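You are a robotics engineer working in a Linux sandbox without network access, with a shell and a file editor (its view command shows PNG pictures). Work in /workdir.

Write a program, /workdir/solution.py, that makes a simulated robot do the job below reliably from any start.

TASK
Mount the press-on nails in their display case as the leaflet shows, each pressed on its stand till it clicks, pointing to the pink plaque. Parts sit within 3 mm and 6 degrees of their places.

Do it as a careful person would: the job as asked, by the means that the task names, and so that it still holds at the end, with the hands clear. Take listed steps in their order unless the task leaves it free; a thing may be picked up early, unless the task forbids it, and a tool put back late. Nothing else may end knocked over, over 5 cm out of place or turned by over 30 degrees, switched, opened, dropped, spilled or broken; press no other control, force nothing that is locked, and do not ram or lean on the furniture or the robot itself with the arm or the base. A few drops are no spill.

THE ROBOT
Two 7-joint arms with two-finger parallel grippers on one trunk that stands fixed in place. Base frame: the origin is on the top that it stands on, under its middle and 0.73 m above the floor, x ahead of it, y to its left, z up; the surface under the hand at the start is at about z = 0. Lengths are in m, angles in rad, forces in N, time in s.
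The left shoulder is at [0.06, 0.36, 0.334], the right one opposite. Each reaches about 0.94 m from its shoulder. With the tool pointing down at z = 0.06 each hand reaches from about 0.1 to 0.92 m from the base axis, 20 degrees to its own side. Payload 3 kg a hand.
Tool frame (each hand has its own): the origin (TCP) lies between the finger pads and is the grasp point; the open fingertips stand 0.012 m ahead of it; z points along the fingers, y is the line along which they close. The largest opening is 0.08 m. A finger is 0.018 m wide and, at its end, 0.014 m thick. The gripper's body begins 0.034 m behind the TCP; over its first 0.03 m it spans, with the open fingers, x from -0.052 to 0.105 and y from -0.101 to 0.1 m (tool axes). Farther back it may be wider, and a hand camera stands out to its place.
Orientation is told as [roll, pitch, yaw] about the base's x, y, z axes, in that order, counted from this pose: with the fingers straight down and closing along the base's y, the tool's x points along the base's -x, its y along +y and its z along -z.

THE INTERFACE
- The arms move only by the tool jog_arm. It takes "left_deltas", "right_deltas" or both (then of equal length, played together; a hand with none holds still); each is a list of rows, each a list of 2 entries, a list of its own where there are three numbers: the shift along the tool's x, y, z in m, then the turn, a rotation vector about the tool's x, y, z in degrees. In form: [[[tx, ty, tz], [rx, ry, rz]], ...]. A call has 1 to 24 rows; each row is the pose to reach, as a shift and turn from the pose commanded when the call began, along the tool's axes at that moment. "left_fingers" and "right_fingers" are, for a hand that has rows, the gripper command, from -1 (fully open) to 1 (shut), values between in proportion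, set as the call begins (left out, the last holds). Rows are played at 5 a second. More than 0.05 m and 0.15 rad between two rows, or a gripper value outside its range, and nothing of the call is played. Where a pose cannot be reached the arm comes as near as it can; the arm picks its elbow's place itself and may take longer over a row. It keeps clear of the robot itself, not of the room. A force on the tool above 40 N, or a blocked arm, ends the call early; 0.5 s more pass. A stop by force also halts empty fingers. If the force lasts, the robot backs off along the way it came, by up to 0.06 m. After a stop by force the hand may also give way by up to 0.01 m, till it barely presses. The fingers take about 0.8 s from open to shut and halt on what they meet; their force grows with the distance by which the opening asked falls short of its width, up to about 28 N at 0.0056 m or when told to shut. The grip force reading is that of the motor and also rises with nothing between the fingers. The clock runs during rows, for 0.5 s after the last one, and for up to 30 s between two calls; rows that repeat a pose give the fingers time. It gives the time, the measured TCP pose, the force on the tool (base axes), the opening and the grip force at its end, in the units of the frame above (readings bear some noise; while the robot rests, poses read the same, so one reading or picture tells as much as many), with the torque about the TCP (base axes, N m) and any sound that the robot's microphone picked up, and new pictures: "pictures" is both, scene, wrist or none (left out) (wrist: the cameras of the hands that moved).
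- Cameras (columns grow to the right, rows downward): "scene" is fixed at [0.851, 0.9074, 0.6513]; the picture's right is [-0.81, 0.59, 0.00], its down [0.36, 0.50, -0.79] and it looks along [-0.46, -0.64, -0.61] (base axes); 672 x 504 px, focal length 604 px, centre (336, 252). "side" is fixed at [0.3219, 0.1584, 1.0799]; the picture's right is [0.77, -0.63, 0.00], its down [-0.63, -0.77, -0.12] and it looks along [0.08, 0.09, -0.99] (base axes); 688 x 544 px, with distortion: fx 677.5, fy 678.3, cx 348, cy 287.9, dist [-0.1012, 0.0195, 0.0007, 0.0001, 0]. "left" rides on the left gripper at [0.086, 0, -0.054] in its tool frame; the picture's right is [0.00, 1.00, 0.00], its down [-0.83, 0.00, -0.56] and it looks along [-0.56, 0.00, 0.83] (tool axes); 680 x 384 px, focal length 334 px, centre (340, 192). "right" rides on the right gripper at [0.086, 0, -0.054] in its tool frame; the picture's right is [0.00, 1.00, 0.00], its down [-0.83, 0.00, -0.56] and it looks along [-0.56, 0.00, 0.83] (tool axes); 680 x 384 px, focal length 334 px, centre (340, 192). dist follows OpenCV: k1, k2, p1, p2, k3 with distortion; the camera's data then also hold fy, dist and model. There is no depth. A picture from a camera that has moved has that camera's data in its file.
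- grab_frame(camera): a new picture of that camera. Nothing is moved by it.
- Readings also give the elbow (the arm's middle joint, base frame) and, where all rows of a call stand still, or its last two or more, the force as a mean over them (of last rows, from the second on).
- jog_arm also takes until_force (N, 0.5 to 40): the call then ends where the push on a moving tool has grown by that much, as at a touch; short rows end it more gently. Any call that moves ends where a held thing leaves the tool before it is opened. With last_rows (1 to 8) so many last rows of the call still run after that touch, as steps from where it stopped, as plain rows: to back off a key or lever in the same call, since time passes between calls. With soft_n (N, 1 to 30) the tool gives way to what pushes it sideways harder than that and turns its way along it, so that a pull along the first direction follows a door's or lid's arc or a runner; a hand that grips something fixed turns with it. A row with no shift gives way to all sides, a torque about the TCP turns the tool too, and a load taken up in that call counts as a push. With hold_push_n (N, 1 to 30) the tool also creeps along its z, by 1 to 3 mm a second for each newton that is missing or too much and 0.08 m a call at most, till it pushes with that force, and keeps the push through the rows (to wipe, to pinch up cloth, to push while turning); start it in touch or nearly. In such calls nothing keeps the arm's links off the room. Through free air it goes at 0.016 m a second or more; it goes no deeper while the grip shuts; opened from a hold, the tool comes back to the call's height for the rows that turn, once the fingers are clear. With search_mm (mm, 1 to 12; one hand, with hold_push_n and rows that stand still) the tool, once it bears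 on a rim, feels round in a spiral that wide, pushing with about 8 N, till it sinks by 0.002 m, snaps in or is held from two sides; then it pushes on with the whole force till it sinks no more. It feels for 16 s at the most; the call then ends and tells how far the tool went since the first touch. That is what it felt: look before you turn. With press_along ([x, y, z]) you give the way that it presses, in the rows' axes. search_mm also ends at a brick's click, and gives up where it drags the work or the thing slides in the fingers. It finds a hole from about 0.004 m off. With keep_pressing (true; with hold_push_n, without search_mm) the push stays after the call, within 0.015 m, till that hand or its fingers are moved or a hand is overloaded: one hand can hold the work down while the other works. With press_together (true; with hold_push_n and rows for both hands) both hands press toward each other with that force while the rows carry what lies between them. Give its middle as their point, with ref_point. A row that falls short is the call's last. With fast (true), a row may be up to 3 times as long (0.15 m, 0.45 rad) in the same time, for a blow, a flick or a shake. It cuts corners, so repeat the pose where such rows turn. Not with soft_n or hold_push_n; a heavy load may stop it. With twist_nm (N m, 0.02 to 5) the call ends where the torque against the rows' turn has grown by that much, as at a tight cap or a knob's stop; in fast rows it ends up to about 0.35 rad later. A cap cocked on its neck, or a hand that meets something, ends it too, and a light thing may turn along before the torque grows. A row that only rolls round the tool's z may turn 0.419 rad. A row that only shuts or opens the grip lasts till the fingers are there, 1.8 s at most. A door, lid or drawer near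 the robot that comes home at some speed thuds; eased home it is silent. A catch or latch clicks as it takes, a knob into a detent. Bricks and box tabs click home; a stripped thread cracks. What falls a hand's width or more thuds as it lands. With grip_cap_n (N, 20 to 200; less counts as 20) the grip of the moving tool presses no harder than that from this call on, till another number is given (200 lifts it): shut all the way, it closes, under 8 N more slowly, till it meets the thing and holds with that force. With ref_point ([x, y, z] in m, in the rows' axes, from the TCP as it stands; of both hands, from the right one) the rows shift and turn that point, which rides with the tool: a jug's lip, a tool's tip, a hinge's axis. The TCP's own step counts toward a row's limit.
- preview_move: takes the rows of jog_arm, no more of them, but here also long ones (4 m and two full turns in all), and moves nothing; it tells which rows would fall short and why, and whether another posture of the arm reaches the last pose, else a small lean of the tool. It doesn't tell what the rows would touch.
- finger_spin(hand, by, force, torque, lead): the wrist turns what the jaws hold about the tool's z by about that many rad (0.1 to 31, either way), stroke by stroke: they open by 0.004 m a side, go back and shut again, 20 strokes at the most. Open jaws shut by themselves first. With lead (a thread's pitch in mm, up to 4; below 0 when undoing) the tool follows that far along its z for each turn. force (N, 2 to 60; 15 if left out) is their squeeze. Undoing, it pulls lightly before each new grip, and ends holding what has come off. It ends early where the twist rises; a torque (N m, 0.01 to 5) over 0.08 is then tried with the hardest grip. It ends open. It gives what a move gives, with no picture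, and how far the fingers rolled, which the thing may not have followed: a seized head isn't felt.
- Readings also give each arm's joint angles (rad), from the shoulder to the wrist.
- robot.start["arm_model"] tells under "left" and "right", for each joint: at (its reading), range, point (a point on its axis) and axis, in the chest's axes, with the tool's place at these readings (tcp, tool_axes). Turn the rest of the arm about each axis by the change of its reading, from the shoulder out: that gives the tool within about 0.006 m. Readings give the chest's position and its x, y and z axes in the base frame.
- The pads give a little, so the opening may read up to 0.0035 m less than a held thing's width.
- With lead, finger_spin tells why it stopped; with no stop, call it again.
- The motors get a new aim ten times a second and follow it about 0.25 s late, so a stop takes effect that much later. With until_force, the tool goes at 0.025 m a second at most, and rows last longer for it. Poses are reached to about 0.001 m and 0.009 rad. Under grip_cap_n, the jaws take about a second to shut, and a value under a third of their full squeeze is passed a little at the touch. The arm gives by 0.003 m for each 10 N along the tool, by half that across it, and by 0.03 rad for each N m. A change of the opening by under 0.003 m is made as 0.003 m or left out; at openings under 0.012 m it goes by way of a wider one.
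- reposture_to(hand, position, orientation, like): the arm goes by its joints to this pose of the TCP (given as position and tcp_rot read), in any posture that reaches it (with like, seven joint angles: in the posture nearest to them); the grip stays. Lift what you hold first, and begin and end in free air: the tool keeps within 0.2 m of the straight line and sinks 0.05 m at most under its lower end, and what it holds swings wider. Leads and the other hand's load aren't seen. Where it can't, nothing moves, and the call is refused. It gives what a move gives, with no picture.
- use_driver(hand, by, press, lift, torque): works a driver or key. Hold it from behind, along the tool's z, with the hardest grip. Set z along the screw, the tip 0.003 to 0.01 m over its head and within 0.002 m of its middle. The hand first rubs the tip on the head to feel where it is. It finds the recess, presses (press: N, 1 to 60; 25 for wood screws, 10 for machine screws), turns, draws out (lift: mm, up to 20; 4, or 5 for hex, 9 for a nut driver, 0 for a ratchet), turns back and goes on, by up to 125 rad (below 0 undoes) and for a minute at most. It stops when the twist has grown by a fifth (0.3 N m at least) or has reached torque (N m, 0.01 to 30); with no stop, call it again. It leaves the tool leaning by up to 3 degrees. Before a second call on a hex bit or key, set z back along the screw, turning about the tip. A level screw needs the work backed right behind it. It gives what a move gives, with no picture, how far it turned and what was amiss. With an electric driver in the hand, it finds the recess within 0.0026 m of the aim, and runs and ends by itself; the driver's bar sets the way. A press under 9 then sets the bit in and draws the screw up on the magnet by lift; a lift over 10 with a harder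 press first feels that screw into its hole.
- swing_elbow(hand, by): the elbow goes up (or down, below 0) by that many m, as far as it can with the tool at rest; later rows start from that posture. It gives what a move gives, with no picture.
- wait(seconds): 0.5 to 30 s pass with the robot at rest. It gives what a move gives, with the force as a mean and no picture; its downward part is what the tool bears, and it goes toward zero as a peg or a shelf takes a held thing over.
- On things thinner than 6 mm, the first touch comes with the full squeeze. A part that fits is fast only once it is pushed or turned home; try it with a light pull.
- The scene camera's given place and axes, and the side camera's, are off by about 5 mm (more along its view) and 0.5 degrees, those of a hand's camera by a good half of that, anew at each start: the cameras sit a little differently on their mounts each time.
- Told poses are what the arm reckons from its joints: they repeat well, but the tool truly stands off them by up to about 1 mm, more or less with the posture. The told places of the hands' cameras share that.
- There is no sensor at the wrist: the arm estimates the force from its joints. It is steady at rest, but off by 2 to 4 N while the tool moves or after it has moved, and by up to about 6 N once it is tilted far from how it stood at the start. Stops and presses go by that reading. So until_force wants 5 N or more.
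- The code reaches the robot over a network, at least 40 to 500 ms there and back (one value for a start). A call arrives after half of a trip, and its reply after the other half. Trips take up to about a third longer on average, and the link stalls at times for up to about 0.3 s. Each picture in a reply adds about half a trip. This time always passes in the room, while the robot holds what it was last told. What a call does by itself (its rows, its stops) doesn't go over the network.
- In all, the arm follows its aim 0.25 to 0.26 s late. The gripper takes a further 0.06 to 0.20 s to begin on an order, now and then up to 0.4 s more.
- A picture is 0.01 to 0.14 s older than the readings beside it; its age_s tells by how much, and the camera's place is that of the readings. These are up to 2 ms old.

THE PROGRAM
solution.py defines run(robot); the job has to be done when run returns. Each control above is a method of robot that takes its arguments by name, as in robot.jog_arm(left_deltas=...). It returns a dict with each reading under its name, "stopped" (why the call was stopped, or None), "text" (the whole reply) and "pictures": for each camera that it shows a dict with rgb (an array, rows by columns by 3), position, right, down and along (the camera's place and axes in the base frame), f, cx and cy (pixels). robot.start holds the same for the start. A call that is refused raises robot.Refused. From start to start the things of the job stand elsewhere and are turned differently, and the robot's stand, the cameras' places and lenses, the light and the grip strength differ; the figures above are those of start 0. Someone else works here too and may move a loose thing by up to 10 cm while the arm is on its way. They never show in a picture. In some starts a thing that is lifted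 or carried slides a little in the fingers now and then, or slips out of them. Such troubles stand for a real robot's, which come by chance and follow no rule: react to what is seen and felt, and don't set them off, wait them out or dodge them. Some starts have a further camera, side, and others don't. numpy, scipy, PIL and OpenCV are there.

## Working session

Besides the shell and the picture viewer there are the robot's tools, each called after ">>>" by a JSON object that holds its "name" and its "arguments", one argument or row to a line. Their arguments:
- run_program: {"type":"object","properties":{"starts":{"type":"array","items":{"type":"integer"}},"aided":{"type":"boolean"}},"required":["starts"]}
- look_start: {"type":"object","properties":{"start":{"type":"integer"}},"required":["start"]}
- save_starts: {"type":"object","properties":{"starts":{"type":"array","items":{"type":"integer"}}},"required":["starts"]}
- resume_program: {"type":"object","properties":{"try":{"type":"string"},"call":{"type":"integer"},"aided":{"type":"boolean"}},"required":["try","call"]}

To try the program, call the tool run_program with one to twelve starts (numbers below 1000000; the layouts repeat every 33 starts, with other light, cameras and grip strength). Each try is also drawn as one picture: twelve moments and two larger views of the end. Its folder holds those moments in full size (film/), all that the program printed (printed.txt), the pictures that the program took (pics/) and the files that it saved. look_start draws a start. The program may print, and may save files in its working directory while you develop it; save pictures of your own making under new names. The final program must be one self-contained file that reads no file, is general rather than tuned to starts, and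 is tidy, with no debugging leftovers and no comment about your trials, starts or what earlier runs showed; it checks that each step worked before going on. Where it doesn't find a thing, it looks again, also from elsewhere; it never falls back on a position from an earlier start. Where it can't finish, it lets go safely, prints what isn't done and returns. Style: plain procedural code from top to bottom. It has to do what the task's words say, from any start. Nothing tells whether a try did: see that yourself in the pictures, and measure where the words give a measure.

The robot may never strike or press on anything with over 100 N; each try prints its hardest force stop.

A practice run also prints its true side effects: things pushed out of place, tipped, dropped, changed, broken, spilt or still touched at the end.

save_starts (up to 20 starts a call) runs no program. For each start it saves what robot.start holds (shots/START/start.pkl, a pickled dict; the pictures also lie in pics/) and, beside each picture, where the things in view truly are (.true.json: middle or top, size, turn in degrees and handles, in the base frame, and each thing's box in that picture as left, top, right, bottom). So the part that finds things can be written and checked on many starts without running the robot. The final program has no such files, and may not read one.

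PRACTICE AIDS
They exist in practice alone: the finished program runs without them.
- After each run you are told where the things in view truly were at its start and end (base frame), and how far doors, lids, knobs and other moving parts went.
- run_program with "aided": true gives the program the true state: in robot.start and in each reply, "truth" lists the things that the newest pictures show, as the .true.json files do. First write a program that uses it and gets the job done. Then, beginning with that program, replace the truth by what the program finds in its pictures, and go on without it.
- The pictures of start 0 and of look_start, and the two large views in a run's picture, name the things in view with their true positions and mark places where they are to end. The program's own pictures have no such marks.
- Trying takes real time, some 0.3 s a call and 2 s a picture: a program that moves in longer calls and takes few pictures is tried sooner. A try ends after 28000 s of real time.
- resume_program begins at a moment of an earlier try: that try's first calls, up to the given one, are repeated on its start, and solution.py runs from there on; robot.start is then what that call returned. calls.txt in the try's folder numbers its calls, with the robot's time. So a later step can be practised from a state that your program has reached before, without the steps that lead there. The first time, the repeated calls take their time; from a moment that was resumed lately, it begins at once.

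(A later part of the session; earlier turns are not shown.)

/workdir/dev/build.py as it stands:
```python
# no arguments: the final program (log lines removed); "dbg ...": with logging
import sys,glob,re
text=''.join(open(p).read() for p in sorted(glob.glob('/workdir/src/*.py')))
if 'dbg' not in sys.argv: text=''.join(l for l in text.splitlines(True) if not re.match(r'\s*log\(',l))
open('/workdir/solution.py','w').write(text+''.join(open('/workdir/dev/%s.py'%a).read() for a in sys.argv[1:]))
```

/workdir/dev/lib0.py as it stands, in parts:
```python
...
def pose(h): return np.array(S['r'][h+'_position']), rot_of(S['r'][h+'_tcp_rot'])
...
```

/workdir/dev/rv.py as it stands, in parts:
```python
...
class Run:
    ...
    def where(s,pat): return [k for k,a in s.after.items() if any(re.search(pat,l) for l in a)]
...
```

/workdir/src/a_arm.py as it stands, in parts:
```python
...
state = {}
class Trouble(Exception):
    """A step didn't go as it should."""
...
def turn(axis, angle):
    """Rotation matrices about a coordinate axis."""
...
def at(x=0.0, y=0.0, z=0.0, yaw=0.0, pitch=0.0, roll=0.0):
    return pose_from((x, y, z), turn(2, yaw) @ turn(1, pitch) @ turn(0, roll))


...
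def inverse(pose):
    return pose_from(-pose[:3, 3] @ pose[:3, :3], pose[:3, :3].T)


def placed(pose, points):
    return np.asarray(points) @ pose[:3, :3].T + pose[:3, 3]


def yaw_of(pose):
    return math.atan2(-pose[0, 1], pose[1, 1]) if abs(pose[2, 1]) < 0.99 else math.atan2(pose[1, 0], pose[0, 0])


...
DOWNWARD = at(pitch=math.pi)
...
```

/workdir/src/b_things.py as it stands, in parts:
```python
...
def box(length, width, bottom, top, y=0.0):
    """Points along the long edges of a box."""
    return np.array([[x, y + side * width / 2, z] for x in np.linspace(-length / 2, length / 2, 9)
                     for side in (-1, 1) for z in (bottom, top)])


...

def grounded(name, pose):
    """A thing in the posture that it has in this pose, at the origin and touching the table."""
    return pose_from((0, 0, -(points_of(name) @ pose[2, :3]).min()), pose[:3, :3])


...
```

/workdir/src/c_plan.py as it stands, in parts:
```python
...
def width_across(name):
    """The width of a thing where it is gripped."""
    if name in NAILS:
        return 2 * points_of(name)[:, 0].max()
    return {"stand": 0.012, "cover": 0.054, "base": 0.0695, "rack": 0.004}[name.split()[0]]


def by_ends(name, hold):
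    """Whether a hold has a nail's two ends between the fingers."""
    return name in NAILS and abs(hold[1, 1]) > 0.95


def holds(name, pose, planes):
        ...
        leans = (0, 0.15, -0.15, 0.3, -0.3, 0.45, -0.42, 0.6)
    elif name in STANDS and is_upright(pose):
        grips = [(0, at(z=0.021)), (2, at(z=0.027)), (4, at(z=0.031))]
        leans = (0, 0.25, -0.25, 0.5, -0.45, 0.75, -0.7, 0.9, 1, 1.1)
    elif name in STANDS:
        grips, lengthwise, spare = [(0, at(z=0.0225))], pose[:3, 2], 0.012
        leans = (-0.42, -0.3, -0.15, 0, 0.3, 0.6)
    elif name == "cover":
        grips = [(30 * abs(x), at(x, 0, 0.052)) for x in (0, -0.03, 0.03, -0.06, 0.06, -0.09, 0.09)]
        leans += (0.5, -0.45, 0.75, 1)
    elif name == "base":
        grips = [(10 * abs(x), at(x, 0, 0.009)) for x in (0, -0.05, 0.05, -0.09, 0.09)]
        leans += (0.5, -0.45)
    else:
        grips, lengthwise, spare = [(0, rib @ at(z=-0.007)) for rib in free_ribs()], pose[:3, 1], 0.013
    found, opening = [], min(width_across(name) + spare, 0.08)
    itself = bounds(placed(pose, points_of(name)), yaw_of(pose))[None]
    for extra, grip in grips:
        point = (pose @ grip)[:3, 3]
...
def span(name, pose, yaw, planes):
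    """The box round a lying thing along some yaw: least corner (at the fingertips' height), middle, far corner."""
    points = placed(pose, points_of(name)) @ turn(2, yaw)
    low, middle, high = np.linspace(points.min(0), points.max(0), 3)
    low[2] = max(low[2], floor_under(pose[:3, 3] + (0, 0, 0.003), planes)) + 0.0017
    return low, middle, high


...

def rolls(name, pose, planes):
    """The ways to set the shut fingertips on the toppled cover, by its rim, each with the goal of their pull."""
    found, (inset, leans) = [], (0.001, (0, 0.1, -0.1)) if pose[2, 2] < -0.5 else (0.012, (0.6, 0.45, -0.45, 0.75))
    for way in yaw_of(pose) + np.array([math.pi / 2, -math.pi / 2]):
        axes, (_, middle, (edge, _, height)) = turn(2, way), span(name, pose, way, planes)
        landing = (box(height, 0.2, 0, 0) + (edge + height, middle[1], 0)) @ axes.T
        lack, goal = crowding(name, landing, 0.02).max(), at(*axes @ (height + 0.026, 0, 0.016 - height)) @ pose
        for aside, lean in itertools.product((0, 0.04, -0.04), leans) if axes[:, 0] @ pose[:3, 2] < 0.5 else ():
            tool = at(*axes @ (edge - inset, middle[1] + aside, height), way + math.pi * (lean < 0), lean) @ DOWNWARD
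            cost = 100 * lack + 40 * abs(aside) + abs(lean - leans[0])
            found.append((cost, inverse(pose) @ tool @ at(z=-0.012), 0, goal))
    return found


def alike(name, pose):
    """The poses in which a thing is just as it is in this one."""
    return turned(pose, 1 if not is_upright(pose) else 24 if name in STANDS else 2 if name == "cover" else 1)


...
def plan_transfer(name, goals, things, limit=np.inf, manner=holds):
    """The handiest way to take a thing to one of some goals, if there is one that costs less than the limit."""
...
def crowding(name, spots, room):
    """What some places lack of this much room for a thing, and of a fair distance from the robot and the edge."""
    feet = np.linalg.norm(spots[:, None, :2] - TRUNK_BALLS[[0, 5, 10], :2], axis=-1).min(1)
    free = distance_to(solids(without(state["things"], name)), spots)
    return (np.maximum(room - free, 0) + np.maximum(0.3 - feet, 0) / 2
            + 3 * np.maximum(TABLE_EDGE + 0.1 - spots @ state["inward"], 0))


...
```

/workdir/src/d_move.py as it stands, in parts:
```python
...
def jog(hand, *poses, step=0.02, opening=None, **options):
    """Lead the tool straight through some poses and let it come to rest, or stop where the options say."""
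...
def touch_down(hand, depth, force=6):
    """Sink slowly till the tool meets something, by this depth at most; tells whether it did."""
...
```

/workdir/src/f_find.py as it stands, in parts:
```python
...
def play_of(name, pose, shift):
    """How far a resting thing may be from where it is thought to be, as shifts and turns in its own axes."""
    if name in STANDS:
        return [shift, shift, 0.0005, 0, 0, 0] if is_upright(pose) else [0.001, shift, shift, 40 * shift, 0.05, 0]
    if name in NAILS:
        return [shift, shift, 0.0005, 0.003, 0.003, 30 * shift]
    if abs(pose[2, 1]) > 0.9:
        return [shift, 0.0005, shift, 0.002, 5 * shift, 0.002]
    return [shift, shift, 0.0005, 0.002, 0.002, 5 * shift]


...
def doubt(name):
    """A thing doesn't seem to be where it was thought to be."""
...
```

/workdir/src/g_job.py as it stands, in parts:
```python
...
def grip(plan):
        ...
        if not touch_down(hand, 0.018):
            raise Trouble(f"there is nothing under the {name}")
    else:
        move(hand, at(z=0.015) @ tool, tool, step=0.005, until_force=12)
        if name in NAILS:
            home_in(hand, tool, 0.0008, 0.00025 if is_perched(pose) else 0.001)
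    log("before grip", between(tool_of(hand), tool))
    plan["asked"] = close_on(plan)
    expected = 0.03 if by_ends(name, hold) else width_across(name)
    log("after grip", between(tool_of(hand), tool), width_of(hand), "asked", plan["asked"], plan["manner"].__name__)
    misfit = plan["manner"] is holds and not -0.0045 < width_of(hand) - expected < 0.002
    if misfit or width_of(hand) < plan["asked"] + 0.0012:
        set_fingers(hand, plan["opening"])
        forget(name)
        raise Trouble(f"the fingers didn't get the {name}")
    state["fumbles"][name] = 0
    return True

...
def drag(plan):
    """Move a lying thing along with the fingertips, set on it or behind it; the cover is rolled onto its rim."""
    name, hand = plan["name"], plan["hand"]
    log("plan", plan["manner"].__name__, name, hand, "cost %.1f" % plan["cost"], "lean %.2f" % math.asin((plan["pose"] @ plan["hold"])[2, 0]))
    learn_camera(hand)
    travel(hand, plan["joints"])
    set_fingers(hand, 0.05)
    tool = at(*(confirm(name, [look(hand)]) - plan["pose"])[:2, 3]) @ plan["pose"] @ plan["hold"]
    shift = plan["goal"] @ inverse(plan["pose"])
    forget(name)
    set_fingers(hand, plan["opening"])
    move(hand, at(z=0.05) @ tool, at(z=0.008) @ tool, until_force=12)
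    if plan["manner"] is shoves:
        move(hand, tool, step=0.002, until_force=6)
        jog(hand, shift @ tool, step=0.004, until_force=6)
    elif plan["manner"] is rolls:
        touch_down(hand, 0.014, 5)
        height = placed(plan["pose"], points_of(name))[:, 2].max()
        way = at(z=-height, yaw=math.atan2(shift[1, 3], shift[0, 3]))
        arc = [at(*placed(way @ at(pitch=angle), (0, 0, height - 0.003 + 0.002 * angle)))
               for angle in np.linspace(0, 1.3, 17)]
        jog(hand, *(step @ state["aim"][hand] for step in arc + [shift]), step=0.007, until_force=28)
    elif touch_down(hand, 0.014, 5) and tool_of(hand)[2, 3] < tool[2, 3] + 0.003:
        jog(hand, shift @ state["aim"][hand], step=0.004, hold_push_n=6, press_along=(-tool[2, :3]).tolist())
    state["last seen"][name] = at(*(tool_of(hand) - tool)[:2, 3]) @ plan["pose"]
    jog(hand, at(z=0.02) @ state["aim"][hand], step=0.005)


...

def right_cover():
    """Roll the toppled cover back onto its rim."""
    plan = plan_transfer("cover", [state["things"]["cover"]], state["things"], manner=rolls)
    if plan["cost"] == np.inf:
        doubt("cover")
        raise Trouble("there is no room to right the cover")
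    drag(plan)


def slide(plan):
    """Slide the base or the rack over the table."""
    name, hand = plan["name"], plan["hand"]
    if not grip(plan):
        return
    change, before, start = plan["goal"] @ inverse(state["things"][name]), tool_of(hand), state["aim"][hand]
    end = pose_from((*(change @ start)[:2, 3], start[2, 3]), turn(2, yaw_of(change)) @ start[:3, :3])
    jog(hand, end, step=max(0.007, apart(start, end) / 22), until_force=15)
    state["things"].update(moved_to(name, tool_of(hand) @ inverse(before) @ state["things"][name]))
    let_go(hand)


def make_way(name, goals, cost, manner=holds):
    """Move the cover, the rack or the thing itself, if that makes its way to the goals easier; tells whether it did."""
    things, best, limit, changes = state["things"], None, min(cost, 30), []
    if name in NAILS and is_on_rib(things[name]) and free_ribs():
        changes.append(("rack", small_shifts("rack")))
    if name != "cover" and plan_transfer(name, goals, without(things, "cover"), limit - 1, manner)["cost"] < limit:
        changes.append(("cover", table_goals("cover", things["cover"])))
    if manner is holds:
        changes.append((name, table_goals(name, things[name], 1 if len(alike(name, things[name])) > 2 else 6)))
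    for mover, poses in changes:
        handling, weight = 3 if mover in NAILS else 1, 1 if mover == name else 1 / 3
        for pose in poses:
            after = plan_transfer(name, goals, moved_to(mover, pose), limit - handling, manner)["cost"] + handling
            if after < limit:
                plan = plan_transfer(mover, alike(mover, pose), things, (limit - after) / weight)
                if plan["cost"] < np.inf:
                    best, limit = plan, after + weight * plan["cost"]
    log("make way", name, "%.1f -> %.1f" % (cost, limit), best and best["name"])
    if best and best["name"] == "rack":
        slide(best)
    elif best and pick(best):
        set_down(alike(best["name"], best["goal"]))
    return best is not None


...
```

```bash
cd /workdir && python3 - <<'E'
import sys; sys.path.insert(0,'/workdir/dev'); from ed import *
cut(C,'def rolls(','def alike(','''def roll_path(pose, way):
    """The shifts by which a fingertip rolls the toppled cover over its lower edge, pressing lightly, and leaves it."""
    tip = np.array((-0.007, 0, 0.054) if is_on_side(pose) else (0, 0, 0.068))
    arc = [turn(1, angle) @ tip * (0.95 + 0.025 * angle ** 2) - tip for angle in np.linspace(0, 1.35, 17)]
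    return [at(*turn(2, way) @ point) for point in arc + [arc[-1] + (0.03, 0, 0)]]


def rolls(name, pose, planes):
    """The ways to set the shut fingertips on the toppled cover, by its rim, each with the goal of their path."""
    found, (inset, leans) = [], (0.012, (0.6, -0.55)) if is_on_side(pose) else (0.001, (0, 0.1, -0.1))
    for way in yaw_of(pose) + np.array([math.pi / 2, -math.pi / 2]):
        axes, (_, middle, (edge, _, height)) = turn(2, way), span(name, pose, way, planes)
        lack = crowding(name, (box(height, 0.2, 0, 0) + (edge + height, middle[1], 0)) @ axes.T, 0.06).max()
        for aside, lean in itertools.product((0, 0.04, -0.04), leans) if axes[:, 0] @ pose[:3, 2] < 0.5 else ():
            tool = at(*axes @ (edge - inset, middle[1] + aside, height), way + math.pi * (lean < 0), lean) @ DOWNWARD
            cost = 100 * lack + 40 * abs(aside) + abs(lean - leans[0])
            found.append((cost, inverse(pose) @ tool @ at(z=-0.012), 0, roll_path(pose, way)[-1] @ pose))
    return found


''')
cut(G,'''        height = placed(plan["pose"], points_of''','''    elif touch_down(hand, 0.014, 5) and''','''        path = roll_path(plan["pose"], math.atan2(shift[1, 3], shift[0, 3]))
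        jog(hand, *(step @ state["aim"][hand] for step in path), step=0.007, until_force=30)
''')
sub(B,'''def grounded(''','''def is_on_side(pose):
    return abs(pose[2, 1]) > 0.9


def grounded(''')
sub(F,'''    if abs(pose[2, 1]) > 0.9:
''','''    if is_on_side(pose):
''')
sub(C,'''        grips = [(30 * abs(x), at(x, 0, 0.052)) for x in (0, -0.03, 0.03, -0.06, 0.06, -0.09, 0.09)]
        leans += (0.5, -0.45, 0.75, 1)
''','''        upper = at(0, 0.022 * pose[2, 1], 0.034 + 0.018 * pose[2, 2])
        grips = [(30 * abs(x), at(x) @ upper) for x in (0, -0.03, 0.03, -0.06, 0.06, -0.09, 0.09)]
        leans += (0.5, -0.45, 0.75, 1)
        spare += 0.004 * is_on_side(pose)
''')
sub(G,'''    expected = 0.03 if by_ends(name, hold) else width_across(name)
''','''    expected = 0.03 if by_ends(name, hold) else 0.068 if name == "cover" and is_on_side(pose) else width_across(name)
''')
sub(G,'''    if manner is holds:
        changes.append((name, table_goals''','''    if manner in (holds, rolls):
        changes.append((name, table_goals''')
cut(G,'def right_cover','def slide(','''def right_cover():
    """Roll the toppled cover toward its rim, once it lies where that can be done."""
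    here = [state["things"]["cover"]]
    plan = plan_transfer("cover", here, state["things"], manner=rolls)
    if plan["cost"] > 7 and make_way("cover", here, plan["cost"], rolls):
        return
    if plan["cost"] == np.inf:
        doubt("cover")
        raise Trouble("there is no room to right the cover")
    drag(plan)


''')
E
python3 dev/build.py dbg exp_topple
```

```text
(no output)
```

>>> {"name": "run_program", "arguments": {
  "starts": [332,340,345,360],
  "aided": true
}}

```text
start 332: the program ran to its end; ended at 249 s after 108 calls; force stops 0; side effects: none; picture: runs/064_start332/film.png
truly, at the start (base frame, m): nail display base middle [0.22, -0.239, 0.011], turned 171.0 degrees; nail stand middle [0.025, -0.202, 0.023], turned -105.0 degrees; nail stand middle [0.246, -0.047, 0.023], turned -117.0 degrees; nail stand middle [0.323, -0.148, 0.023], turned 166.0 degrees; nail stand middle [0.097, -0.132, 0.023], turned -11.0 degrees; nail stand middle [0.218, 0.028, 0.023], turned -59.0 degrees; clear cover middle [0.387, -0.061, 0.034], turned -64.0 degrees; red nail tip middle [0.393, -0.338, 0.03], turned -45.0 degrees; blue nail tip middle [0.373, -0.446, 0.03], turned -45.0 degrees; white nail tip middle [0.319, -0.387, 0.03], turned 135.0 degrees; purple nail tip middle [0.426, -0.367, 0.03], turned 135.0 degrees; green nail tip middle [0.345, -0.418, 0.031], turned -45.0 degrees; nail drying block middle [0.381, -0.381, 0.016], turned -45.0 degrees; leaflet middle [0.566, 0.097, 0.133], turned -50.0 degrees
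truly, at the end (base frame, m): nail display base middle [0.22, -0.239, 0.011], turned 171.0 degrees; nail stand middle [0.025, -0.202, 0.023], turned -105.0 degrees; nail stand middle [0.246, -0.047, 0.023], turned -117.0 degrees; nail stand middle [0.323, -0.148, 0.023], turned 166.0 degrees; nail stand middle [0.097, -0.132, 0.023], turned -11.0 degrees; nail stand middle [0.218, 0.028, 0.023], turned -59.0 degrees; clear cover middle [0.495, -0.532, 0.034], turned 34.0 degrees; red nail tip middle [0.392, -0.338, 0.03], turned -45.0 degrees; blue nail tip middle [0.373, -0.446, 0.03], turned -45.0 degrees; white nail tip middle [0.318, -0.387, 0.03], turned 135.0 degrees; purple nail tip middle [0.426, -0.367, 0.03], turned 135.0 degrees; green nail tip middle [0.344, -0.418, 0.031], turned -45.0 degrees; nail drying block middle [0.381, -0.381, 0.016], turned -45.0 degrees; nail polish bottle middle [0.3, 0.484, 0.037], turned -41.0 degrees; leaflet middle [0.566, 0.097, 0.133], turned -50.0 degrees
@1 24; @-0 41; @1 55; @0 72; @-0 92; @1 108; calls 108 pics 28 real 245 cpu 28

start 340: the program ran to its end; ended at 154 s after 82 calls; force stops 0; side effects: none; picture: runs/064_start340/film.png
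truly, at the start (base frame, m): nail display base middle [0.335, 0.227, 0.011], turned -142.0 degrees; nail stand middle [0.38, 0.43, 0.023], turned -101.0 degrees; nail stand middle [0.422, 0.347, 0.023], turned 30.0 degrees; nail stand middle [0.538, 0.453, 0.023], turned 38.0 degrees; nail stand middle [0.589, 0.326, 0.023], turned -153.0 degrees; nail stand middle [0.484, 0.084, 0.023], turned -94.0 degrees; clear cover middle [0.63, 0.277, 0.034], turned -132.0 degrees; red nail tip middle [0.301, -0.035, 0.03], turned -120.0 degrees; blue nail tip middle [0.192, -0.043, 0.03], turned -120.0 degrees; white nail tip middle [0.236, 0.024, 0.03], turned 60.0 degrees; purple nail tip middle [0.282, -0.075, 0.03], turned 60.0 degrees; green nail tip middle [0.212, -0.009, 0.031], turned -120.0 degrees; leaflet middle [0.591, -0.036, 0.133], turned -144.0 degrees; nail drying block middle [0.257, -0.035, 0.016], turned -120.0 degrees
truly, at the end (base frame, m): nail display base middle [0.335, 0.227, 0.011], turned -142.0 degrees; nail stand middle [0.38, 0.43, 0.023], turned -101.0 degrees; nail stand middle [0.422, 0.347, 0.023], turned 30.0 degrees; nail stand middle [0.538, 0.453, 0.023], turned 38.0 degrees; nail stand middle [0.589, 0.326, 0.023], turned -153.0 degrees; nail stand middle [0.484, 0.084, 0.023], turned -94.0 degrees; clear cover middle [0.767, 0.351, 0.034], turned -170.0 degrees; red nail tip middle [0.301, -0.035, 0.03], turned -120.0 degrees; blue nail tip middle [0.192, -0.043, 0.03], turned -120.0 degrees; white nail tip middle [0.236, 0.024, 0.03], turned 60.0 degrees; purple nail tip middle [0.282, -0.075, 0.03], turned 60.0 degrees; green nail tip middle [0.212, -0.009, 0.031], turned -120.0 degrees; leaflet middle [0.591, -0.036,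 0.133], turned -144.0 degrees; nail polish bottle middle [0.979, 0.194, 0.037], turned -131.0 degrees; nail polish bottle middle [0.265, -0.47, 0.037], turned -149.0 degrees; nail polish bottle middle [0.209, -0.576, 0.037], turned -128.0 degrees
@1 24; @1 31; @0 48; @-0 68; @1 82; calls 82 pics 24 real 169 cpu 25

start 345: the program ran to its end; ended at 264 s after 141 calls; force stops 0; side effects: none; picture: runs/064_start345/film.png
truly, at the start (base frame, m): nail display base middle [0.365, -0.272, 0.011], turned 24.0 degrees; nail stand middle [0.202, -0.326, 0.023], turned -154.0 degrees; nail stand middle [0.205, -0.083, 0.023], turned -158.0 degrees; nail stand middle [0.512, -0.201, 0.023], turned -75.0 degrees; nail stand middle [0.153, -0.167, 0.023], turned -20.0 degrees; nail stand middle [0.124, -0.237, 0.023], turned -74.0 degrees; clear cover middle [0.304, -0.118, 0.034], turned 56.0 degrees; red nail tip middle [0.575, -0.303, 0.03], turned -35.0 degrees; blue nail tip middle [0.574, -0.413, 0.03], turned -35.0 degrees; white nail tip middle [0.511, -0.364, 0.03], turned 145.0 degrees; purple nail tip middle [0.613, -0.326, 0.03], turned 145.0 degrees; green nail tip middle [0.542, -0.39, 0.031], turned -35.0 degrees; leaflet middle [0.579, 0.036, 0.133], turned -36.0 degrees; nail drying block middle [0.571, -0.347, 0.016], turned -35.0 degrees
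truly, at the end (base frame, m): nail display base middle [0.365, -0.272, 0.011], turned 24.0 degrees; nail stand middle [0.202, -0.326, 0.023], turned -154.0 degrees; nail stand middle [0.205, -0.083, 0.023], turned -158.0 degrees; nail stand middle [0.512, -0.201, 0.023], turned -75.0 degrees; nail stand middle [0.153, -0.167, 0.023], turned -20.0 degrees; nail stand middle [0.124, -0.237, 0.023], turned -74.0 degrees; clear cover middle [0.425, -0.546, 0.034], turned 22.0 degrees; red nail tip middle [0.575, -0.303, 0.03], turned -35.0 degrees; blue nail tip middle [0.574, -0.413, 0.03], turned -35.0 degrees; white nail tip middle [0.511, -0.364, 0.03], turned 145.0 degrees; purple nail tip middle [0.613, -0.326, 0.03], turned 145.0 degrees; green nail tip middle [0.542, -0.39, 0.031], turned -35.0 degrees; nail polish bottle middle [0.371, 0.414, 0.037], turned -41.0 degrees; nail polish bottle middle [0.265, 0.47, 0.037], turned -37.0 degrees; nail drying block middle [0.571, -0.347, 0.016], turned -35.0 degrees; skin lotion bottle middle [0.208, 0.576, 0.07], turned -59.0 degrees
@1 26; @0 56; @1 75; @1 89; @0 107; @-0 127; @1 141; calls 141 pics 35 real 267 cpu 32

start 360: the program ran to its end; ended at 379 s after 237 calls; force stops 0; side effects: none; picture: runs/064_start360/film.png
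truly, at the start (base frame, m): nail display base middle [0.312, 0.002, 0.011], turned -77.0 degrees; nail stand middle [0.299, -0.174, 0.023], turned 78.0 degrees; nail stand middle [0.226, -0.154, 0.023], turned 4.0 degrees; nail stand middle [0.123, -0.154, 0.023], turned -104.0 degrees; nail stand middle [0.104, 0.0, 0.023], turned -84.0 degrees; nail stand middle [0.167, -0.225, 0.023], turned 169.0 degrees; clear cover middle [0.496, -0.188, 0.034], turned 137.0 degrees; red nail tip middle [0.51, -0.344, 0.03], turned -50.0 degrees; blue nail tip middle [0.481, -0.449, 0.03], turned -50.0 degrees; white nail tip middle [0.432, -0.386, 0.03], turned 130.0 degrees; purple nail tip middle [0.541, -0.375, 0.03], turned 130.0 degrees; green nail tip middle [0.455, -0.418, 0.031], turned -50.0 degrees; leaflet middle [0.688, -0.016, 0.133], turned -50.0 degrees; nail drying block middle [0.495, -0.385, 0.016], turned -50.0 degrees
truly, at the end (base frame, m): nail display base middle [0.312, 0.002, 0.011], turned -77.0 degrees; nail stand middle [0.299, -0.174, 0.023], turned 78.0 degrees; nail stand middle [0.226, -0.154, 0.023], turned 4.0 degrees; nail stand middle [0.123, -0.154, 0.023], turned -104.0 degrees; nail stand middle [0.104, 0.0, 0.023], turned -84.0 degrees; nail stand middle [0.167, -0.225, 0.023], turned 169.0 degrees; clear cover middle [0.338, 0.169, 0.034], turned -157.0 degrees; red nail tip middle [0.51, -0.344, 0.03], turned -50.0 degrees; blue nail tip middle [0.481, -0.449, 0.03], turned -50.0 degrees; white nail tip middle [0.432, -0.386, 0.03], turned 130.0 degrees; purple nail tip middle [0.541, -0.375, 0.03], turned 130.0 degrees; green nail tip middle [0.455, -0.418, 0.031], turned -50.0 degrees; nail polish bottle middle [0.371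, 0.414, 0.037], turned -41.0 degrees; nail polish bottle middle [0.265, 0.47, 0.037], turned -37.0 degrees; skin lotion bottle middle [0.208, 0.576, 0.07], turned -59.0 degrees; leaflet middle [0.691, -0.014, 0.133], turned -51.0 degrees
@1 25; @0 43; @1 57; @0 74; @0 94; @-0 104; @-0 114; @-0 127; @-0 137; @-0 144; @-0 151; @-0 161; @0 171; @-0 181; @0 188; @-0 201; @-0 214; @0 227; calls 237 pics 76 real 392 cpu 57
```

```bash
cd /workdir && f=runs/064_start360/log.txt; N=$(grep -n "^74 " $f | cut -d: -f1); tail -n +$((N)) $f | grep -E "^# (plan|make|TROU|found|guesses|fits|after)|stopped" | sed -E 's/ w ([0-9.]+) \[[^]]*\]/ /; s/\{.*\} ->//' | cut -c1-140 | head -40; grep -h "make way\|after grip" runs/064_start3[34]*/log.txt | cut -c1-100 | head -14; cd dev; python3 - <<'E'
from rv import *
r=Run('064_start360'); ks=[k for k in r.where('guesses cover') if r.recs[k]['n']>90][:1]
cv2.imwrite('a.png',np.hstack([cv2.imread(r.files[k]) for k in (ks[0]-1,ks[0])]))
E
```

```text
# guesses cover ['0.41', '0.32', '0.29', '0.60', '0.49', '0.45', '0.37', '0.28', '0.26']
# fits cover ['0.77', '0.62', '0.58']
# found cover | err 1.7 0.8 -0.1 yaw -180 tilt 90 true tilt 90
# plan STATE 0.0003 | err 1.7 0.8 -0.1 yaw -180 tilt 90 true tilt 90
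# make way cover 7.0 -> 3.2 cover
# plan cover right cost 0.5 lean -0.00
# fits cover ['0.89']
# fits cover ['0.91']
# after grip [0.5 -0.6 0.0 mm 0.1 0.0 -0.2 deg] 0.0679 asked 0 holds
87 jog_arm r  166.5 [0.4397, -0.0278, 0.0715] [0.0, 0.007, 0.299] F [-1.0, 1.5, 0.2]  ["stopped in row 5 (right hand): the force on the tool
# guesses cover ['0.23', '0.21', '0.14', '0.39', '0.34', '0.32', '0.25', '0.24', '0.16']
# fits cover ['0.48', '0.47', '0.48']
# found cover | err 18.7 10.5 -12.0 yaw 179 tilt 90 true tilt 91
# plan STATE 0.0 | err 18.7 10.5 -12.0 yaw 179 tilt 90 true tilt 91
# make way cover 10.4 -> 2.6 cover
# plan cover right cost 0.0 lean -0.00
# fits cover ['0.66']
# fits cover ['0.51']
# TROUBLE cover the cover isn't where it was
# guesses cover ['0.29', '0.27', '0.18', '0.36', '0.33', '0.29', '0.24', '0.22', '0.15']
# fits cover ['0.39', '0.44', '0.35']
# found cover | err 54.6 20.1 -11.8 yaw 179 tilt 90 true tilt 91
# plan STATE -0.0004 | err 54.6 20.1 -11.8 yaw 179 tilt 90 true tilt 91
# make way cover inf -> 2.6 cover
# plan cover right cost 0.1 lean -0.00
# fits cover ['0.67']
# fits cover ['0.60']
# TROUBLE cover the cover isn't where it was
# guesses cover ['0.27', '0.25', '0.19', '0.35', '0.30', '0.29', '0.24', '0.19', '0.15']
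# fits cover ['0.36', '0.36', '0.46']
# found cover | err -5.0 0.5 -11.9 yaw 179 tilt 90 true tilt 91
# plan STATE -0.0007 | err -5.0 0.5 -11.9 yaw 179 tilt 90 true tilt 91
# make way cover 8.7 -> 2.6 cover
# plan cover right cost 0.1 lean -0.00
# fits cover ['0.63']
# fits cover ['0.47']
# after grip [-0.3 0.5 -0.7 mm 0.1 -0.2 -0.0 deg] 0.0522 asked 0 holds
# TROUBLE cover the fingers didn't get the cover
# guesses cover ['0.18', '0.18', '0.15', '0.33', '0.32', '0.30', '0.20', '0.20', '0.15']
# fits cover ['0.49', '0.51', '0.51']
# after grip [-0.4 -0.3 -0.0 mm 0.1 -0.1 0.1 deg] 0.054 asked 0 holds
# after grip [-0.1 -0.2 -0.0 mm 0.1 0.1 0.1 deg] 0.054 asked 0 holds
# make way cover inf -> 1.0 cover
# after grip [0.0 -0.1 0.2 mm -0.0 -0.2 -0.1 deg] 0.0676 asked 0 holds
# after grip [-0.5 -0.1 -0.1 mm -0.1 0.2 -0.1 deg] 0.054 asked 0 holds
# make way cover inf -> 1.1 cover
# after grip [0.7 -0.0 0.1 mm 0.1 -0.1 -0.0 deg] 0.0676 asked 0 holds
# after grip [0.3 -0.0 -0.2 mm -0.1 -0.2 0.0 deg] 0.054 asked 0 holds
# after grip [-0.5 -0.4 -0.0 mm -0.0 0.2 0.2 deg] 0.054 asked 0 holds
# after grip [-0.3 -0.1 -0.0 mm 0.1 0.0 0.1 deg] 0.054 asked 0 holds
# make way cover 18.6 -> 2.8 cover
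# after grip [-0.5 -0.2 0.5 mm 0.1 -0.0 0.2 deg] 0.0677 asked 0 holds
```

View /workdir/dev/a.png

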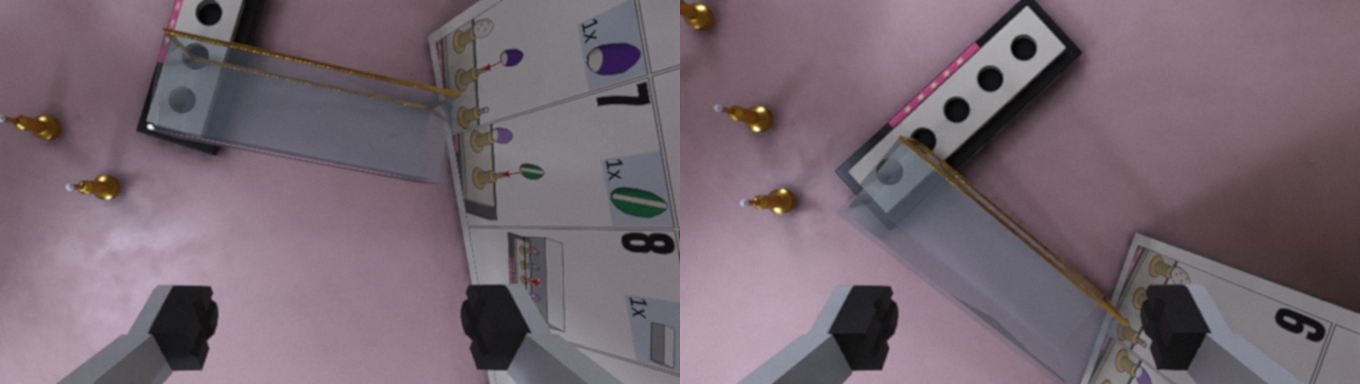

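```bash
cd /workdir && wc -l src/*.py && grep -n "def " src/g_job.py src/c_plan.py | head -100
```

```text
   207 src/a_arm.py
   165 src/b_things.py
   378 src/c_plan.py
   192 src/d_move.py
   250 src/e_see.py
   353 src/f_find.py
   534 src/g_job.py
  2079 total
src/g_job.py:5:def close_on(plan):
src/g_job.py:17:def grip(plan):
src/g_job.py:56:def pick(plan, tries=0):
src/g_job.py:71:def carry(goals):
src/g_job.py:84:def let_go(hand):
src/g_job.py:91:def table_goals(name, posture, turns=12):
src/g_job.py:97:def lower(goals):
src/g_job.py:106:def set_down(goals=None):
src/g_job.py:115:def hand_over():
src/g_job.py:139:def drag(plan):
src/g_job.py:164:def sweep_out(name, plan):
src/g_job.py:177:def fetch(name):
src/g_job.py:208:def take(plan, goals, tries):
src/g_job.py:218:def set_upright(name):
src/g_job.py:228:def right_cover():
src/g_job.py:240:def slide(plan):
src/g_job.py:252:def make_way(name, goals, cost, manner=holds):
src/g_job.py:277:def arrange_base():
src/g_job.py:279:    def toil(base, limit):
src/g_job.py:312:def line_up(name, place):
src/g_job.py:334:def sink_in(hand, tool):
src/g_job.py:350:def settle_cover(hand):
src/g_job.py:360:def install(name, place):
src/g_job.py:372:def review(hand, name):
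src/g_job.py:380:def press_on(name):
src/g_job.py:415:def straighten(name):
src/g_job.py:425:def steps_left():
src/g_job.py:434:def work_on(names, place):
src/g_job.py:465:def back_off():
src/g_job.py:471:def begin(robot):
src/g_job.py:485:def finish():
src/g_job.py:504:def run(robot):
src/c_plan.py:9:def finger_balls(opening):
src/c_plan.py:14:def ball_gap(tools, balls, planes):
src/c_plan.py:19:def room_gap(hand, joints, planes):
src/c_plan.py:25:def rest_posture(hand):
src/c_plan.py:32:def awkwardness(hand, joints, planes, least_slack):
src/c_plan.py:43:def usable_postures(hand, tool, planes):
src/c_plan.py:53:def reach(hand, tool, planes, opening):
src/c_plan.py:68:def finger_drop(tool):
src/c_plan.py:73:def tips_at(point, yaw, lean, gap=0.0007):
src/c_plan.py:80:def width_across(name):
src/c_plan.py:87:def by_ends(name, hold):
src/c_plan.py:92:def holds(name, pose, planes):
src/c_plan.py:130:def lying_nail_holds(name, pose, planes):
src/c_plan.py:141:def span(name, pose, yaw, planes):
src/c_plan.py:149:def rough_holds(name, pose, planes):
src/c_plan.py:166:def touches(name, pose, planes):
src/c_plan.py:174:def rubs(name, pose, planes):
src/c_plan.py:182:def shoves(name, pose, planes):
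src/c_plan.py:201:def roll_path(pose, way):
src/c_plan.py:208:def rolls(name, pose, planes):
src/c_plan.py:221:def alike(name, pose):
src/c_plan.py:226:def cheapest(hand, poses, hold, planes, opening):
src/c_plan.py:231:def obstacles(name, goal, things):
src/c_plan.py:237:def plan_transfer(name, goals, things, limit=np.inf, manner=holds):
src/c_plan.py:258:def plan_meeting(hand, name, hold):
src/c_plan.py:280:def crowding(name, spots, room):
src/c_plan.py:288:def clearance(points, planes):
src/c_plan.py:294:def plan_sweep(name):
src/c_plan.py:317:def ways_out(name):
src/c_plan.py:326:def free_spots(name, room):
src/c_plan.py:339:def riders(name):
src/c_plan.py:345:def moved_to(name, pose):
src/c_plan.py:351:def is_on_rib(pose):
src/c_plan.py:355:def is_perched(pose):
src/c_plan.py:360:def has_fallen(name):
src/c_plan.py:365:def small_shifts(name, distance=0.04):
src/c_plan.py:375:    def gap(pose, share):
```

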